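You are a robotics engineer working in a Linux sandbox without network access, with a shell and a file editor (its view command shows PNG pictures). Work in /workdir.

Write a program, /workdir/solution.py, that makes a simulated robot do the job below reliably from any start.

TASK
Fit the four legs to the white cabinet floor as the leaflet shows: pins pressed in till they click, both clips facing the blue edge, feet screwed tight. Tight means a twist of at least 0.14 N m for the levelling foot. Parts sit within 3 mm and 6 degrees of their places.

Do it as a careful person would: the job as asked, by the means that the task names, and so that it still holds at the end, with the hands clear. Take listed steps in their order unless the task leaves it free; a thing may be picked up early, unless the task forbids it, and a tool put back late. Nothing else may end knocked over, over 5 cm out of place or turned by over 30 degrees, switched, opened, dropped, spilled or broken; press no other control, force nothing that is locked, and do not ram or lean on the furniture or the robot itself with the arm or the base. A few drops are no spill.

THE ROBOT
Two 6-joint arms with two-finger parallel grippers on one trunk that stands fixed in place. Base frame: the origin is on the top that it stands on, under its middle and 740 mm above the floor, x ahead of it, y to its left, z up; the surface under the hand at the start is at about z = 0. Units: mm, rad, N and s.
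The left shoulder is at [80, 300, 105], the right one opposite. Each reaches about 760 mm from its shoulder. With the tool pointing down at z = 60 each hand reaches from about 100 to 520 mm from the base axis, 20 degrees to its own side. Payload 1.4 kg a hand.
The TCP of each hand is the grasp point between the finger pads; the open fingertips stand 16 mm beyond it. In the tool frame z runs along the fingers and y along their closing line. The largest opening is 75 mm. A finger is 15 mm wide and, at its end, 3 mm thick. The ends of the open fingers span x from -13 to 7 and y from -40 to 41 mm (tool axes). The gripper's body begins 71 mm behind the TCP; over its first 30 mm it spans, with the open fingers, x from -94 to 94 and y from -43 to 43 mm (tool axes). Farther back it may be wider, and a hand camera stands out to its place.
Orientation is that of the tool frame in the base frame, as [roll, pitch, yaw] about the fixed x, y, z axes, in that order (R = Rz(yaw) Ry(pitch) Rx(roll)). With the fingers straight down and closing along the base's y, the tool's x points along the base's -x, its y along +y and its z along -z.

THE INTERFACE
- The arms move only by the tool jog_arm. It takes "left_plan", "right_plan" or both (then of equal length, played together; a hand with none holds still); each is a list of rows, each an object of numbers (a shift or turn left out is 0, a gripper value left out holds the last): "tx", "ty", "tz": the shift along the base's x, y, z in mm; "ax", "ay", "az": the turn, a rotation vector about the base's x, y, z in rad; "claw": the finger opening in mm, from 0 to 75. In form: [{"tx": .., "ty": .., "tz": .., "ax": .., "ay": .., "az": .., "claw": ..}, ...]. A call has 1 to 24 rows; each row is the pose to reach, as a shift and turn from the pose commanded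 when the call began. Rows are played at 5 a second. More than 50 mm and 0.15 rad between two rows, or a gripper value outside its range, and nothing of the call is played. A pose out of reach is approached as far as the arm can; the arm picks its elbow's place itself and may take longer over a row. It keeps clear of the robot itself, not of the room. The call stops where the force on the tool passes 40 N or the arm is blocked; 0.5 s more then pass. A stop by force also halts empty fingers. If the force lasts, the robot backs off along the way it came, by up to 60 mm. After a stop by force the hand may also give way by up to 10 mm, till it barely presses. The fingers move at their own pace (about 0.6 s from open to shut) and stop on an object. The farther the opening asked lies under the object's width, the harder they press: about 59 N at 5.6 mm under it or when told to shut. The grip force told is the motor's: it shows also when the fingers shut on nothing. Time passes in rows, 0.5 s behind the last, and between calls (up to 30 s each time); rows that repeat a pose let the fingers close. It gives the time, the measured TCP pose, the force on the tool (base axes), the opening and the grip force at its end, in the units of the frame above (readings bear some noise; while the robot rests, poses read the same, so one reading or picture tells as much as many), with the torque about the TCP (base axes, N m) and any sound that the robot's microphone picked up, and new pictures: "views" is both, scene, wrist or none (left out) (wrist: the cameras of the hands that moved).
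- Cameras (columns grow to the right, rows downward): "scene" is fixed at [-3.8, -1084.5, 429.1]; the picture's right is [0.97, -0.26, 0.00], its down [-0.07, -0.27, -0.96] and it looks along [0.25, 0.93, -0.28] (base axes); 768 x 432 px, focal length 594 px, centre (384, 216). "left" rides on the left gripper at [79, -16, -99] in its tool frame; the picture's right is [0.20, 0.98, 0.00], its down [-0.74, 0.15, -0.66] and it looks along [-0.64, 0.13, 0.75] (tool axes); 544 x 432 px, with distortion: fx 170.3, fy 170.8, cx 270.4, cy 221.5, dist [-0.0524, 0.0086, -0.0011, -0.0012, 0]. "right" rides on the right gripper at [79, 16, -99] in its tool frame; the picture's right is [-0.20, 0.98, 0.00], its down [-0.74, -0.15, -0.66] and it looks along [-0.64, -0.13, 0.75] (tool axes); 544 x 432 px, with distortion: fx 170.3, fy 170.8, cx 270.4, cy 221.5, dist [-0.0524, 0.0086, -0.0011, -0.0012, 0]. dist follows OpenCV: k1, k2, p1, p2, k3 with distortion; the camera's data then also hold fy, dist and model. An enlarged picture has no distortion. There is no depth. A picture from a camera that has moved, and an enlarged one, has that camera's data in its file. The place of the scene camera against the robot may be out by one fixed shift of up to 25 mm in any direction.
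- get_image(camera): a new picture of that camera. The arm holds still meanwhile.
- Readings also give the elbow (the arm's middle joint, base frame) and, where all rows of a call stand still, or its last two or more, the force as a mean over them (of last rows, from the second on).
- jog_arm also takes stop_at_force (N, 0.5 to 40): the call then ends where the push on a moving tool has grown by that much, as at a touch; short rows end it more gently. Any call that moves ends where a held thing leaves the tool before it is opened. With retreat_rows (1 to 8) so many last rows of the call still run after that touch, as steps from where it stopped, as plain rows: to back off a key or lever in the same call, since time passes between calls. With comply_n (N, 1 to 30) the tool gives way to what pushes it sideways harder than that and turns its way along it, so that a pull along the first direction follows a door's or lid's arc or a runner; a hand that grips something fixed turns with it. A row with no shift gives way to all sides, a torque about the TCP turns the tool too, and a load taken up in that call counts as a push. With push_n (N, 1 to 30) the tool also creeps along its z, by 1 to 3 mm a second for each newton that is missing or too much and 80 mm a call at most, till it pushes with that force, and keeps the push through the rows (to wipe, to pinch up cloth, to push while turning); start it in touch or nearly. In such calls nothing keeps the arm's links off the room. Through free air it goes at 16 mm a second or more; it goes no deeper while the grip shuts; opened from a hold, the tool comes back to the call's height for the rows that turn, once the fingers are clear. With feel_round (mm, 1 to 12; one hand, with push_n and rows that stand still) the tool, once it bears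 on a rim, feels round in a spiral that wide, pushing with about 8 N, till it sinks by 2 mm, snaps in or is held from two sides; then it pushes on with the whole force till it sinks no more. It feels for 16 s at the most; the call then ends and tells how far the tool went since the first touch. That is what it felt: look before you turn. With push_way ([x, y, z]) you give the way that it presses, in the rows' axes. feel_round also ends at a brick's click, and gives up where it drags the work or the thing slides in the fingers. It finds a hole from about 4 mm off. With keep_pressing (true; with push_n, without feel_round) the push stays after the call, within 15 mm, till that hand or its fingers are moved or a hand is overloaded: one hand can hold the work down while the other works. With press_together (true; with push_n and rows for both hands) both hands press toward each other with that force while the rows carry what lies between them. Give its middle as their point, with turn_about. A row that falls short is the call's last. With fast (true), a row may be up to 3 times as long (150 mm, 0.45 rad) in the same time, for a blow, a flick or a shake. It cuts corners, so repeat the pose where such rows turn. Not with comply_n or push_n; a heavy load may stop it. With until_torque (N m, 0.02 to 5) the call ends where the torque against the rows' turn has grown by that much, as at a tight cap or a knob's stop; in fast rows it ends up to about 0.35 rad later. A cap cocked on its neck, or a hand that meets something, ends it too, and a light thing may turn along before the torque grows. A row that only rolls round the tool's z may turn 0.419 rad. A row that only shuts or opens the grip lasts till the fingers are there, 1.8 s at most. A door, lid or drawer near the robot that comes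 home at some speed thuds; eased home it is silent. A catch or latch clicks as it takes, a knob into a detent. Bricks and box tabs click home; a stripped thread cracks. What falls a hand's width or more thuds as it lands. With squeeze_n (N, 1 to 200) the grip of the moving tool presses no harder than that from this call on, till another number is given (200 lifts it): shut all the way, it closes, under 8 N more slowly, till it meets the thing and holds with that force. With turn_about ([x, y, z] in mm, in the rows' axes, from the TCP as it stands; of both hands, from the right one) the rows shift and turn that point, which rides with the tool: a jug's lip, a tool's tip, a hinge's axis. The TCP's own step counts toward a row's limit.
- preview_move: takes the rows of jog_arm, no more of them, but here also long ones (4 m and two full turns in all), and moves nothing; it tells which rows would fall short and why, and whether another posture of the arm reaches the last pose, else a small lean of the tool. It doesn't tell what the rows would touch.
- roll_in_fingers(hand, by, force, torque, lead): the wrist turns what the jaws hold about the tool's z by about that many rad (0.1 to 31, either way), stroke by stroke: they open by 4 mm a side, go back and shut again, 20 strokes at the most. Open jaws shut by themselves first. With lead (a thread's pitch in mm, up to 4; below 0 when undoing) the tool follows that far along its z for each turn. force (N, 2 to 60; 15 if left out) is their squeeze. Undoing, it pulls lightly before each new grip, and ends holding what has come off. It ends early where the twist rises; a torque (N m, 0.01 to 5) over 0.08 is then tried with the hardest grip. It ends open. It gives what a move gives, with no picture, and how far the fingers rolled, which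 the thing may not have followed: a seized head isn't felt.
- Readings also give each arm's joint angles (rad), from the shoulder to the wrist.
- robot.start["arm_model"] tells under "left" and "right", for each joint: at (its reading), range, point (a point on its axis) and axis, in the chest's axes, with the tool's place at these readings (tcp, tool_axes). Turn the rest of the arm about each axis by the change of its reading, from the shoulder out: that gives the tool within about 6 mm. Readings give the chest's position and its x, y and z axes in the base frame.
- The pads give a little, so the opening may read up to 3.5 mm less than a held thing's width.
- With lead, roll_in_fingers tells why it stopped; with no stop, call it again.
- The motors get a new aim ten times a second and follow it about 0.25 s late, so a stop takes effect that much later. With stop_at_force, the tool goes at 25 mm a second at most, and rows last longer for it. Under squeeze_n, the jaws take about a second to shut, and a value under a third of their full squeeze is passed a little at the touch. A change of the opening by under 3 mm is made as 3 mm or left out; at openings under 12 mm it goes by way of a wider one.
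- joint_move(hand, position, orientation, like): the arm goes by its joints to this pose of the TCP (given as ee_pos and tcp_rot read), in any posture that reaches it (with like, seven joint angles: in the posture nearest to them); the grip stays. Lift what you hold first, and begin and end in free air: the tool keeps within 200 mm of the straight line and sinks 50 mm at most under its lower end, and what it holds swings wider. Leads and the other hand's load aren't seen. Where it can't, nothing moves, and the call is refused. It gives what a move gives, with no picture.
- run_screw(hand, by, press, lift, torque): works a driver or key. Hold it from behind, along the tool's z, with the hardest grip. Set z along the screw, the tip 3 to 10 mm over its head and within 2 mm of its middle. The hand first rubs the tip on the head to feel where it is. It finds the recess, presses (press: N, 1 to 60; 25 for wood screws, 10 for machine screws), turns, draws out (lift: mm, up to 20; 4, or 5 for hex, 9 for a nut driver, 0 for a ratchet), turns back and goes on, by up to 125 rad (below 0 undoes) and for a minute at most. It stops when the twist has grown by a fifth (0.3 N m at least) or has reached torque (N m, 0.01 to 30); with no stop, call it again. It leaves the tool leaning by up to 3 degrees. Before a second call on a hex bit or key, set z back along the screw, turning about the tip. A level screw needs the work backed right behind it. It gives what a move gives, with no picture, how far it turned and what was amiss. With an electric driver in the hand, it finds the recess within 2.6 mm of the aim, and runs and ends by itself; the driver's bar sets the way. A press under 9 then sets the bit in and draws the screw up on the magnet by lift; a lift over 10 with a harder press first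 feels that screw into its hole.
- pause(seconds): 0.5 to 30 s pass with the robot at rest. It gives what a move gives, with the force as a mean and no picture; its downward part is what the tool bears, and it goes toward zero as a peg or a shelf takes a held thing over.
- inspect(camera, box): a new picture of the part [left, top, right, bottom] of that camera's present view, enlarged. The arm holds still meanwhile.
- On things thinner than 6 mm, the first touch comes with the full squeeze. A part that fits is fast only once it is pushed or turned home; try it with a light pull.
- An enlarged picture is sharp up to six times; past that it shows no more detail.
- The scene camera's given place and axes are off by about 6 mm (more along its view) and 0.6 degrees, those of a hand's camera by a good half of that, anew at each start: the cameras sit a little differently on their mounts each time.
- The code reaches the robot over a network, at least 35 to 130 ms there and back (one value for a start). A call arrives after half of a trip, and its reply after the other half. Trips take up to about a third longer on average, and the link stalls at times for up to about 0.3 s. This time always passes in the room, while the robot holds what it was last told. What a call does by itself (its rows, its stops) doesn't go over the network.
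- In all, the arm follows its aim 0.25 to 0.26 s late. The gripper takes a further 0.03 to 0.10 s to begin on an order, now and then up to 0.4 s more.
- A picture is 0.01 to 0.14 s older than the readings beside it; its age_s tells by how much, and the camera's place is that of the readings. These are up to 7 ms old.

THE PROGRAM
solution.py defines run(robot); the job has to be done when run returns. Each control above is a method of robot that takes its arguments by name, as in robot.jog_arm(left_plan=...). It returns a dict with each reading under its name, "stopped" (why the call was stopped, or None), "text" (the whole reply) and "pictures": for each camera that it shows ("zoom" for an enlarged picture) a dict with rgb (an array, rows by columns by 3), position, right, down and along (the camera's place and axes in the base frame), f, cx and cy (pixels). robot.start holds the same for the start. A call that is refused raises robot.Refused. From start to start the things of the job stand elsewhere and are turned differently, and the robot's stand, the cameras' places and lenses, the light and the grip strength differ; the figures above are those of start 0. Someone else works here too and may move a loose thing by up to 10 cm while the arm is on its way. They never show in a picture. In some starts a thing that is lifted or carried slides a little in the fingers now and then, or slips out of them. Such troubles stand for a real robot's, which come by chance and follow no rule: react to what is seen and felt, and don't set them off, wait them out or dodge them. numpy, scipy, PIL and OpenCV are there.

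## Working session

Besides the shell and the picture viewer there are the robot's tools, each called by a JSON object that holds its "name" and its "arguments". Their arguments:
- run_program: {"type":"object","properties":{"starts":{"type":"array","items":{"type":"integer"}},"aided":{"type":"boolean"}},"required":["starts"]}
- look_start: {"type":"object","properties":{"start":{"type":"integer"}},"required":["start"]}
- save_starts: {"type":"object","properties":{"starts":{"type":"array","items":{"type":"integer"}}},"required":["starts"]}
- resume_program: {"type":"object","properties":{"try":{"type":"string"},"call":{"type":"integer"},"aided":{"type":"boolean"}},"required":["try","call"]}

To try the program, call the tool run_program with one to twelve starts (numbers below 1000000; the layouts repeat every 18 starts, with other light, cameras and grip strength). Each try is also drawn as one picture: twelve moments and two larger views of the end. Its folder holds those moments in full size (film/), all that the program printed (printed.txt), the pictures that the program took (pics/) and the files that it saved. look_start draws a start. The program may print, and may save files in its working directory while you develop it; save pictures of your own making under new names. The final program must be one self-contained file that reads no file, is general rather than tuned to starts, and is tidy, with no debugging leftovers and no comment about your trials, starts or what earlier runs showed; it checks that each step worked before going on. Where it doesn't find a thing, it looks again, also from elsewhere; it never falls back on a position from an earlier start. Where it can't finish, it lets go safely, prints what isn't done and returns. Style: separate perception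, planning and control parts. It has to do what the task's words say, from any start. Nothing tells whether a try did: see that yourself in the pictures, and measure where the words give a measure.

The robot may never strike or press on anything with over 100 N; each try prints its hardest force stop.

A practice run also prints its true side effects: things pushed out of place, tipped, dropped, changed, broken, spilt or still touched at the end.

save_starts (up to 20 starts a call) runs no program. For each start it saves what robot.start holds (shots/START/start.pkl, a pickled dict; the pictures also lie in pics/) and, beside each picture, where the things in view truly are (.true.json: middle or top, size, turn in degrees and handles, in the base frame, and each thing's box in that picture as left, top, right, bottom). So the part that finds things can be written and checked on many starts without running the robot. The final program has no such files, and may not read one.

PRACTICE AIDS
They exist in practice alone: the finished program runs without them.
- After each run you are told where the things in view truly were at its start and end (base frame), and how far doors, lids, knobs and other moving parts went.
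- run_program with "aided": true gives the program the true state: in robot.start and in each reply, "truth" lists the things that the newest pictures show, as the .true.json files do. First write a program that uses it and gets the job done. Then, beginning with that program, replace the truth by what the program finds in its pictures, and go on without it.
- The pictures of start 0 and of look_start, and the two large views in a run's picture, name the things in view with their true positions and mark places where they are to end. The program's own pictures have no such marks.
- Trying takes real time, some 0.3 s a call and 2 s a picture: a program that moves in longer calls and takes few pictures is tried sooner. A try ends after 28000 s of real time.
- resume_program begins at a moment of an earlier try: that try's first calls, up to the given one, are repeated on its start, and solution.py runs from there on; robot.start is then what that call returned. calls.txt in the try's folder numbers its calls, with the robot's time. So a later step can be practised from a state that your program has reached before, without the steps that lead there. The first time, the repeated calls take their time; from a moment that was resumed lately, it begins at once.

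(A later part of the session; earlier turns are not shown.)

View /workdir/pics/s505_0.png

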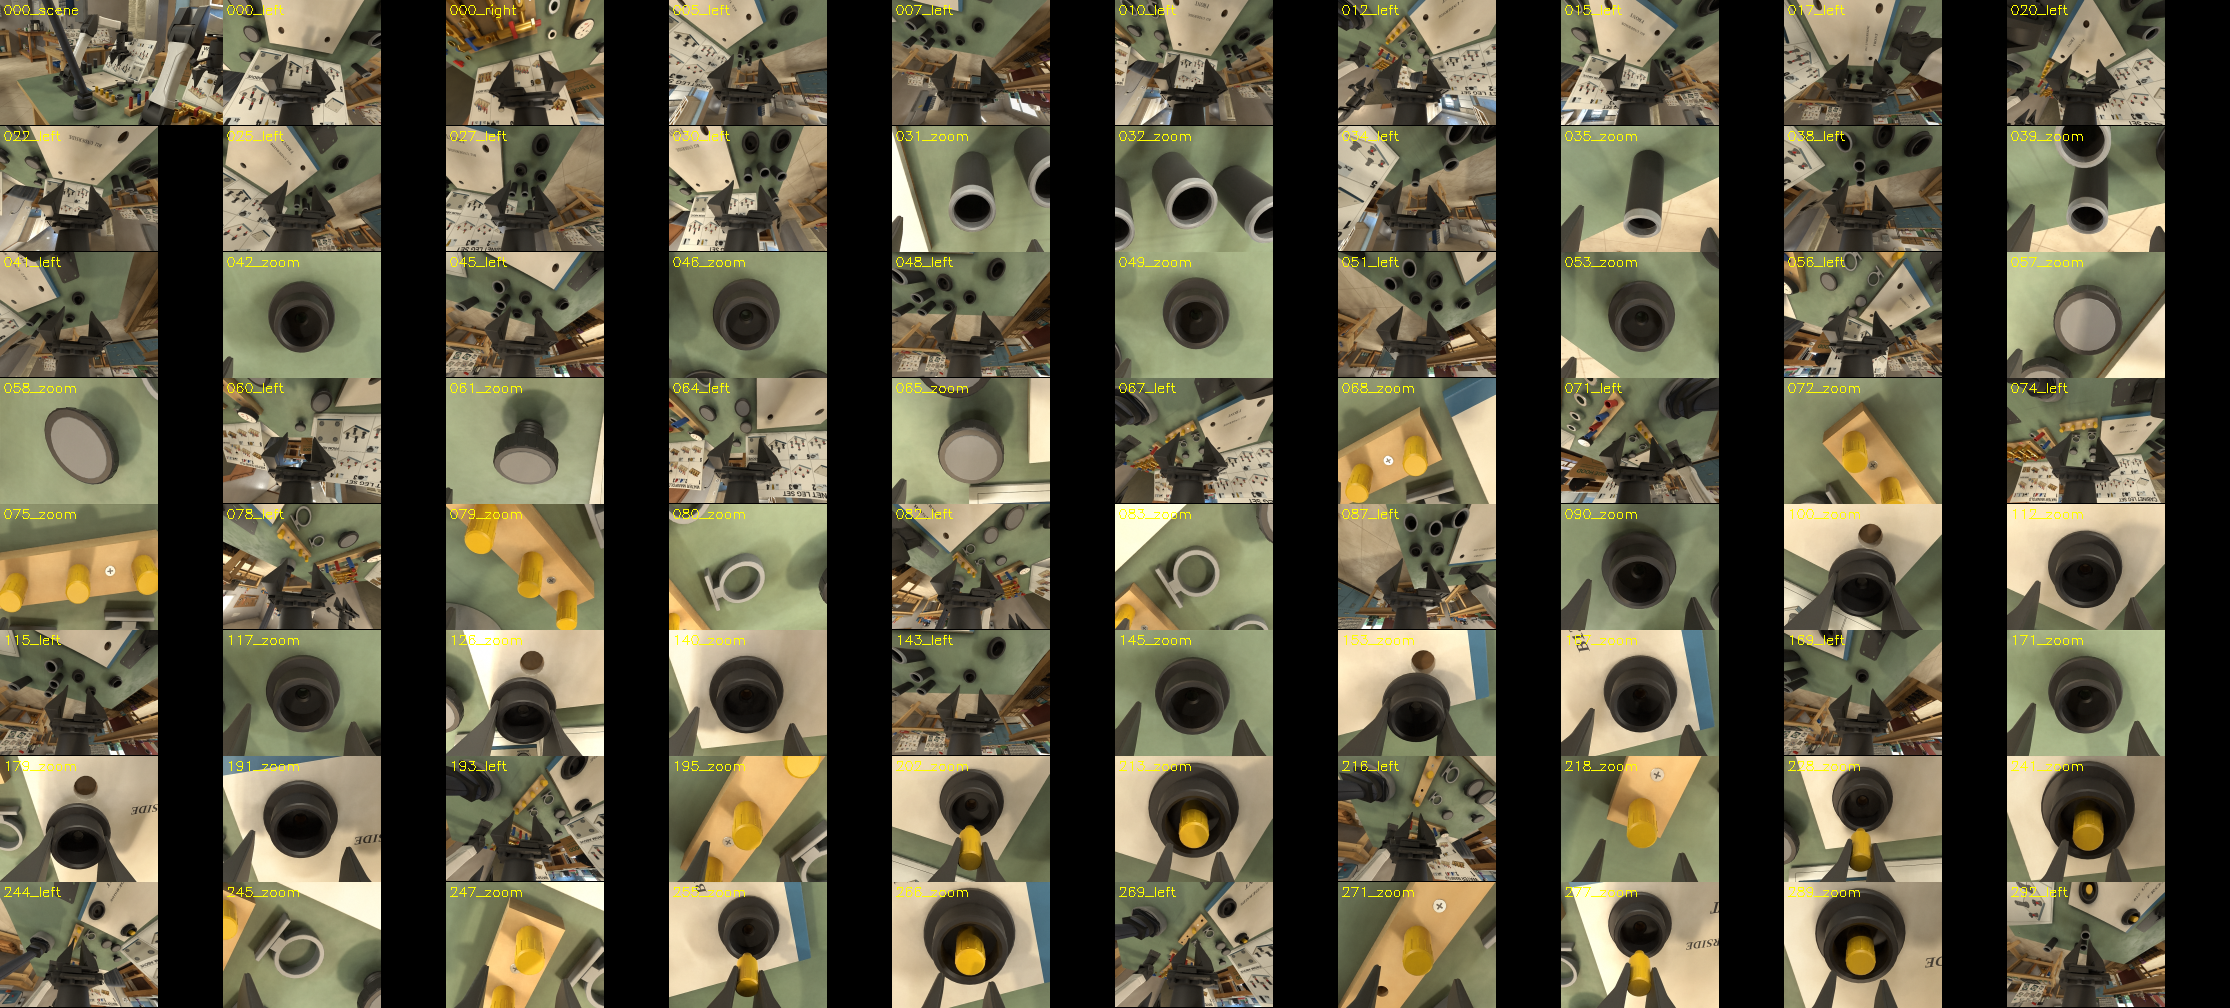

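View /workdir/pics/s505_1.png

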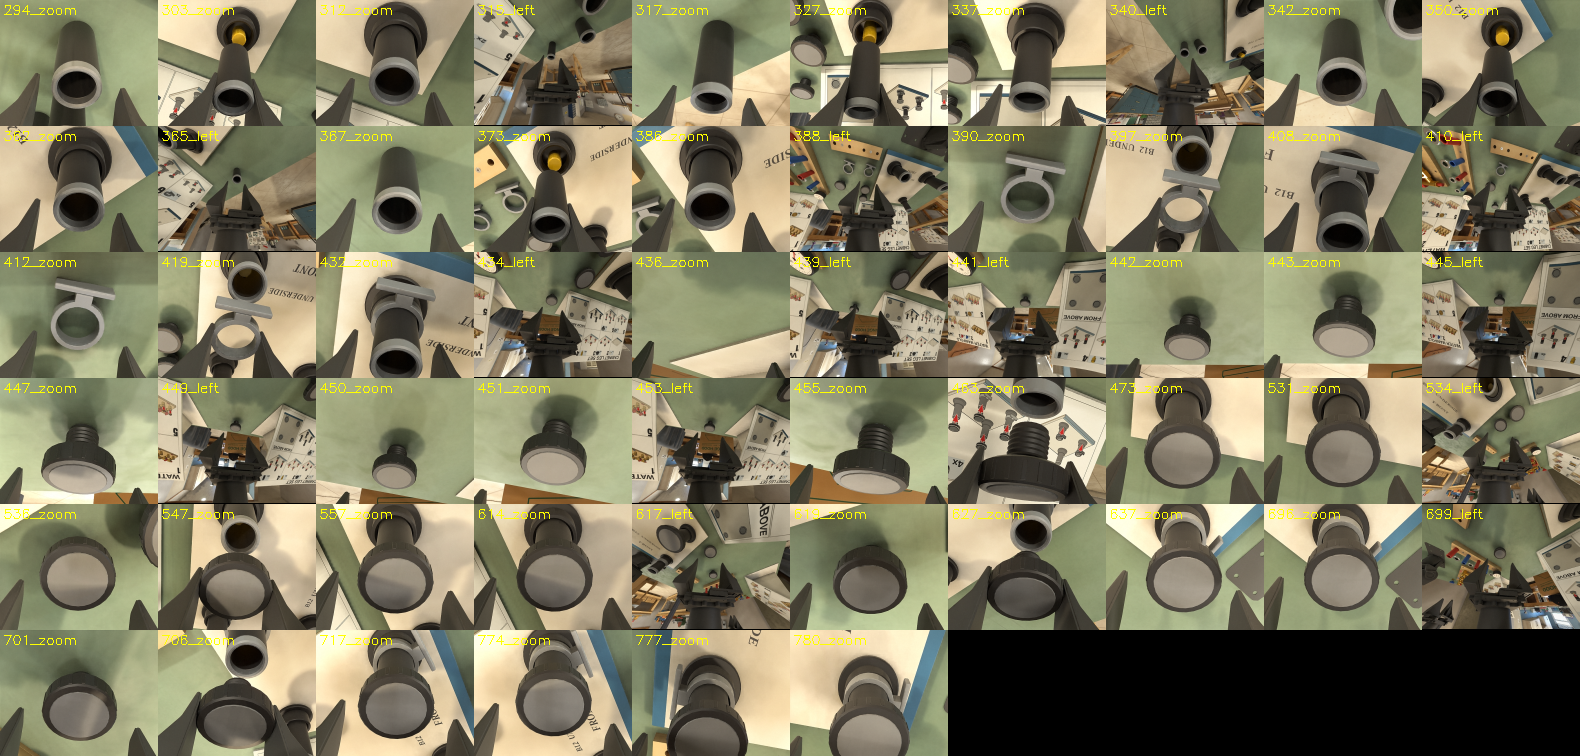

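View /workdir/pics/s520_1.png

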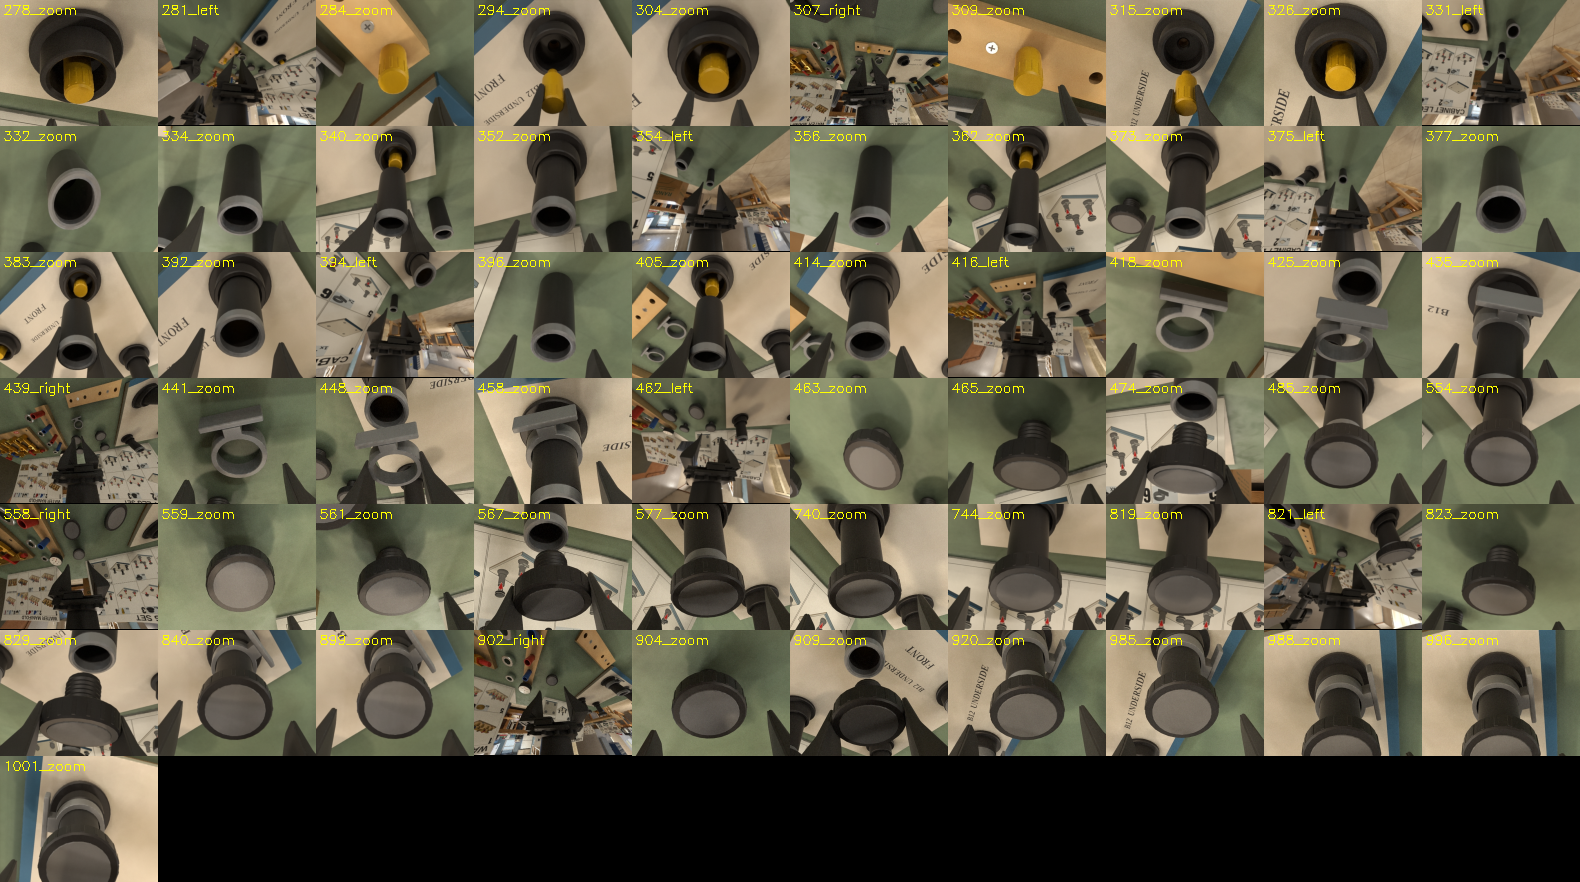

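```bash
cd /workdir; cat build.sh; cat src/dev.py
```

```text
#!/bin/bash
# build.sh final | dev [resume pickle] ; EXTRA=file appends an experiment
cd /workdir
if [ "$1" = final ]; then cat src/[1-9]*.py > solution.py
else (cat src/[1-9]*.py; echo; echo "RESUME='$2'"; echo "SNAP=${SNAP:-1}"; cat src/dev.py; [ -n "$EXTRA" ] && cat $EXTRA) > solution.py; fi
python -c "import solution" && wc -l solution.py


# ---------------------------------------------------------------- development add-on
import pickle, time, os, traceback, functools
np.set_printoptions(precision=1, suppress=True, linewidth=200, legacy='1.25')
class D: out=None; depth=0; n=0; calls=0; truth=[]; moves=[]; job=None; t=0; views=[]; T0=time.time(); tag=''
NM={'socket':'leg socket','pin':'locking pin','tube':'leg tube','clip':'toe kick clip','foot':'levelling foot'}
def keep(f,x):
    with open(f,'ab') as g: pickle.dump(x,g)
def say(*a): print(' '*D.depth+' '.join(map(str,a)),file=D.out,flush=True)
def brief(x):
    if isinstance(x,Kind): return x.name
    if isinstance(x,Part): return f'{x.kind.name}@{x.place}'
    if isinstance(x,Arm): return x.side
    if isinstance(x,Grasp): return f'lean{np.degrees(x.lean):.0f}q{np.degrees(x.twist):.0f}'
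    if isinstance(x,View): return 'view'
    if isinstance(x,(tuple,list)): return '('+' '.join(brief(y) for y in x[:5])+')'
    if isinstance(x,np.ndarray) and x.shape==(4,4): return f'{x[:3,3]}y{np.degrees(yaw_of(x if x[2,2]>0 else x@pose(TOOL_DOWN))):.0f}'
    if isinstance(x,np.ndarray) and x.size>6: return 'arr'
    return f'{x:.2f}' if isinstance(x,float) else str(x)
def trace(cls,names):
    for name in names:
        def wrap(f,name=name):
            @functools.wraps(f)
            def g(self,*a,**k):
                say(f'{name} {" ".join(map(brief,a))} [c{D.calls} t{D.t:.0f} r{time.time()-D.T0:.0f}]');D.depth+=1
                try:
                    r=f(self,*a,**k)
                    if r is not None and not isinstance(r,View): say('->',brief(r))
                    return r
                except (Setback,Impasse) as e:
                    if not hasattr(e,'told'): e.told=1;say('SETBACK',e)
                    raise
                finally: D.depth-=1
            return g
        if hasattr(cls,name): setattr(cls,name,wrap(getattr(cls,name)))
class Spy:
    def __init__(s,robot): s._r=robot;s.start=robot.start;s.Refused=robot.Refused
    def __getattr__(s,name):
        def call(**k):
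            r=getattr(s._r,name)(**k);D.calls+=1;D.t=r.get('time_s',D.t);D.last=r
            if name=='jog_arm':
                side='left' if 'left_plan' in k else 'right'
                keep('jogs.pkl',dict(c=D.calls,side=side,rows=k[side+'_plan'],opt={a:b for a,b in k.items() if 'plan' not in a},stop=r['stopped'],pos=r[side+'_ee_pos'],rot=r[side+'_tcp_rot'],q=r[side+'_joint angles'],F=r[side+'_contact_force'],T=r[side+'_wrist_torque'],gap=r[side+'_finger_gap'],t=D.t))
                if r['stopped'] and 'torque' not in r['stopped']: say('STOPPED',r['stopped'])
                if r.get('heard'): say('HEARD',r['heard'])
            if r.get('truth') and r.get('pictures'): D.truth=r['truth']
            if 'left_ee_pos' in r: D.reply=r
            return r
        return call
def overlay(view,items,label):
    im=(255*(view.image/255)**(1/1.6)).astype(np.uint8)[...,::-1].copy();im[view.hidden>0]=im[view.hidden>0]*[1,.8,.8]
    for shape,frame,col in items:
        for u in view.outline(shape,frame)[1]: cv2.circle(im,tuple(int(round(v*16)) for v in u),12,col,-1,cv2.LINE_AA,4)
    cv2.putText(im,label,(3,18),0,.55,(0,255,255),2);cv2.imwrite(f'v{D.n:03d}.jpg',im,[1,85]);D.n+=1
def true_near(name,p):
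    c=[x for x in D.truth if x['name']==NM.get(name,name)]
    if not c: return ''
    x=min(c,key=lambda x:length(np.array(x['centre'][:2])-p[:2]));return f"{name}:{x['centre'][:2]} z{x['foot_top_z']} t{x['tilt']} y{x['yaw']:.0f}".replace('.0','')
def to_true(p):
    b=[x for x in D.truth if x['name']=='cabinet floor']
    if not b or D.job.scene.board is None: return p
    B=upright([*b[0]['centre'][:2],0],np.radians(b[0]['yaw']+90));return carry(shifted(B,B[:3,0])@inverse(D.job.scene.board),p[None])[0]
_locate=locate
def locate(shape,view,priors,doubt,ways,step=.8):
    t=time.time();f=_locate(shape,view,priors,doubt,ways,step);name=next((k.name for k in KINDS if k.shape is shape),'pin' if shape is PIN_HEAD else 'clip' if shape is CLIP_RING else 'plate' if shape is CLIP_PLATE else 'hole')
    P=np.reshape(priors,(-1,4,4));prior=P[length(difference(P,f.frame)).argmin()]
    say(f'v{D.n:03d} {name} sup {f.support:.2f} n {f.count:.0f} at {f.frame[:3,3]} {'t%.0f/%.0f'%(np.degrees(tilt_of(f.frame)),np.degrees(bearing(f.frame[:3,2]))) if tilt_of(f.frame)>.1 else 'y%.0f'%np.degrees(yaw_of(f.frame)) if name in ('plate','clip') else ''} d {difference(f.frame,prior)/[1,1,1,3.49,3.49,3.49]} {time.time()-t:.1f}s',true_near(name,to_true(f.frame[:3,3])))
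    keep('views.pkl',dict(n=D.n,name=name,image=view.image.astype(np.uint8),hidden=np.packbits(view.hidden),cam=view.camera,hand=view.hand,focal=view.focal,centre=view.centre,prior=prior,priors=priors,step=step,doubt=doubt,ways=ways,frame=f.frame,support=f.support,truth=D.truth))
    overlay(view,[(shape,f.frame,(0,0,255))],f'{D.n} {name} {f.support:.2f} {f.count:.0f}');return f
_calibrate=calibrate
def calibrate(*a):
    r=_calibrate(*a);say('calibrate',len(a[1]),brief(r));return r
_look=Arm.look
def look(s):
    v=_look(s);sc=D.job.scene
    say(f'v{D.n:03d} wide',brief(s.hand));keep('views.pkl',dict(n=D.n,name='wide',image=v.image.astype(np.uint8),q=s.q,side=s.side,gap=s.gap,truth=D.truth))
    overlay(v,([(BOARD,sc.board,(0,0,255))] if sc.board is not None else [])+[(p.kind.shape,p.frame,(255,0,255)) for p in sc.parts() if v.ahead(p.place)],f'{D.n} wide');return v
Arm.look=look
_follow=Arm.follow
def follow(s,rows,push=0.0,**k):
    q0,lead0=s.q,s.lead;r=_follow(s,rows,push,**k);g=s.kinematics.true_pose(rows[-1]);F=np.array(D.reply[s.side+'_contact_force'])
    keep('moves.pkl',dict(side=s.side,q0=q0,rows=rows,q=s.q,aim=s.aim,lead=s.lead,lead0=lead0,push=push,F=F,T=D.reply[s.side+'_wrist_torque'],held=s.held and s.held.kind.name,stop=r))
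    say(f'~{len(rows)} {brief(s.hand)} miss {difference(s.hand,g)/[1,1,1,3.49,3.49,3.49]} push {push} F {F} Tz {D.reply[s.side+"_wrist_torque"][2]} gap {s.gap}',f'load z {s.load[2,3]:.1f}' if s.held else '',D.reply.get('heard') or '',r or '');return r
Arm.follow=follow
_fingers=Arm.set_fingers
def set_fingers(s,gap):
    _fingers(s,gap);say(f'fingers {gap:.0f} -> {s.gap} {D.reply[s.side+"_finger_force"]}N',D.reply.get('heard') or '',D.reply['stopped'] or '')
Arm.set_fingers=set_fingers
_proposals=Scene.proposals
def proposals(s,views,kind,centre):
    t=time.time();r=_proposals(s,views,kind,centre);say('proposals',kind.name,' '.join(f'{f[0]:.0f},{f[1]:.0f}' for f in r),f'{time.time()-t:.1f}s');return r
Scene.proposals=proposals
def snapshot(job):
    robots=[a.robot for a in job.arms]
    for a in job.arms: a.robot=None
    import sys,types
    class P(pickle.Pickler):
        def persistent_id(s,o):
            if isinstance(o,Kind): return 'kind:'+o.name
            if isinstance(o,type) and globals().get(o.__name__) is o and o.__module__==Job.__module__: return 'class:'+o.__name__
    views=job.views;job.views=[copy.copy(v) for v in views]
    for v in job.views: v.image=v.image[:1,:1]
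    with open(f'job{D.calls:04d}.pkl','wb') as f: P(f).dump(job)
    job.views=views
    for a,r in zip(job.arms,robots): a.robot=r
def restore(path,robot):
    class U(pickle.Unpickler):
        def persistent_load(s,i):
            a,b=i.split(':');return globals()[b] if a=='class' else next(k for k in KINDS if k.name==b)
    job=U(open(path,'rb')).load()
    for a in job.arms: a.robot=robot
    return job
_carry=Job.carry_out
def carry_out(s,*a):
    if SNAP and not s.arm.held: snapshot(s)
    if 'enough' in globals() and enough(s,*a): raise Impasse('enough')
    return _carry(s,*a)
Job.carry_out=carry_out
def odd():
    return ' '.join(f"{x['name'].split()[-1]}{x['centre']}t{x['tilt']}y{x['yaw']:.0f}".replace('.0','').replace(', ',',') for x in D.truth if x['name'] in NM.values())
_recover=Job.recover
def recover(s,e,*a,**k):
    if SNAP: 
        s.arm.look();say('TRUTH',odd())
    return _recover(s,e,*a,**k)
Job.recover=recover
trace(Job,[n for n in vars(Job) if callable(getattr(Job,n)) and n not in ('__init__','space','go','go_to','use','look','over','height','measure','work','fit','look_at_leg','see_held','click_home','handiest','lose','confirm')])
_low=Space.low_route
def low_route(s,a,b):
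    t=time.time();w=_low(s,a,b);say('low_route',None if w is None else (s.kinematics.true_pose(w)@s.held.frame)[::2,2,3].round().astype(int).tolist(),f'{time.time()-t:.1f}s');return w
Space.low_route=low_route
_init=Job.__init__
def init(s,robot):
    if RESUME:
        s.__dict__.update(restore(RESUME,robot).__dict__);Job.survey=lambda s:None;D.calls=int(RESUME[-8:-4])
    else: _init(s,robot)
    D.job=s
Job.__init__=init
_run=run
def run(robot):
    D.out=open('out.txt','w');say(os.getcwd(),time.ctime(),os.getpid());D.truth=robot.start.get('truth',[]);D.T0=time.time();D.calls=D.n=D.depth=0;D.moves=[];D.views=[]
    try: _run(Spy(robot))
    except Exception:
        say(traceback.format_exc());print(traceback.format_exc()[-600:])
    finally:
        import resource;say('END',D.calls,D.t,time.time()-D.T0,'cpu',time.process_time(),'MB',resource.getrusage(0).ru_maxrss//1024)
```

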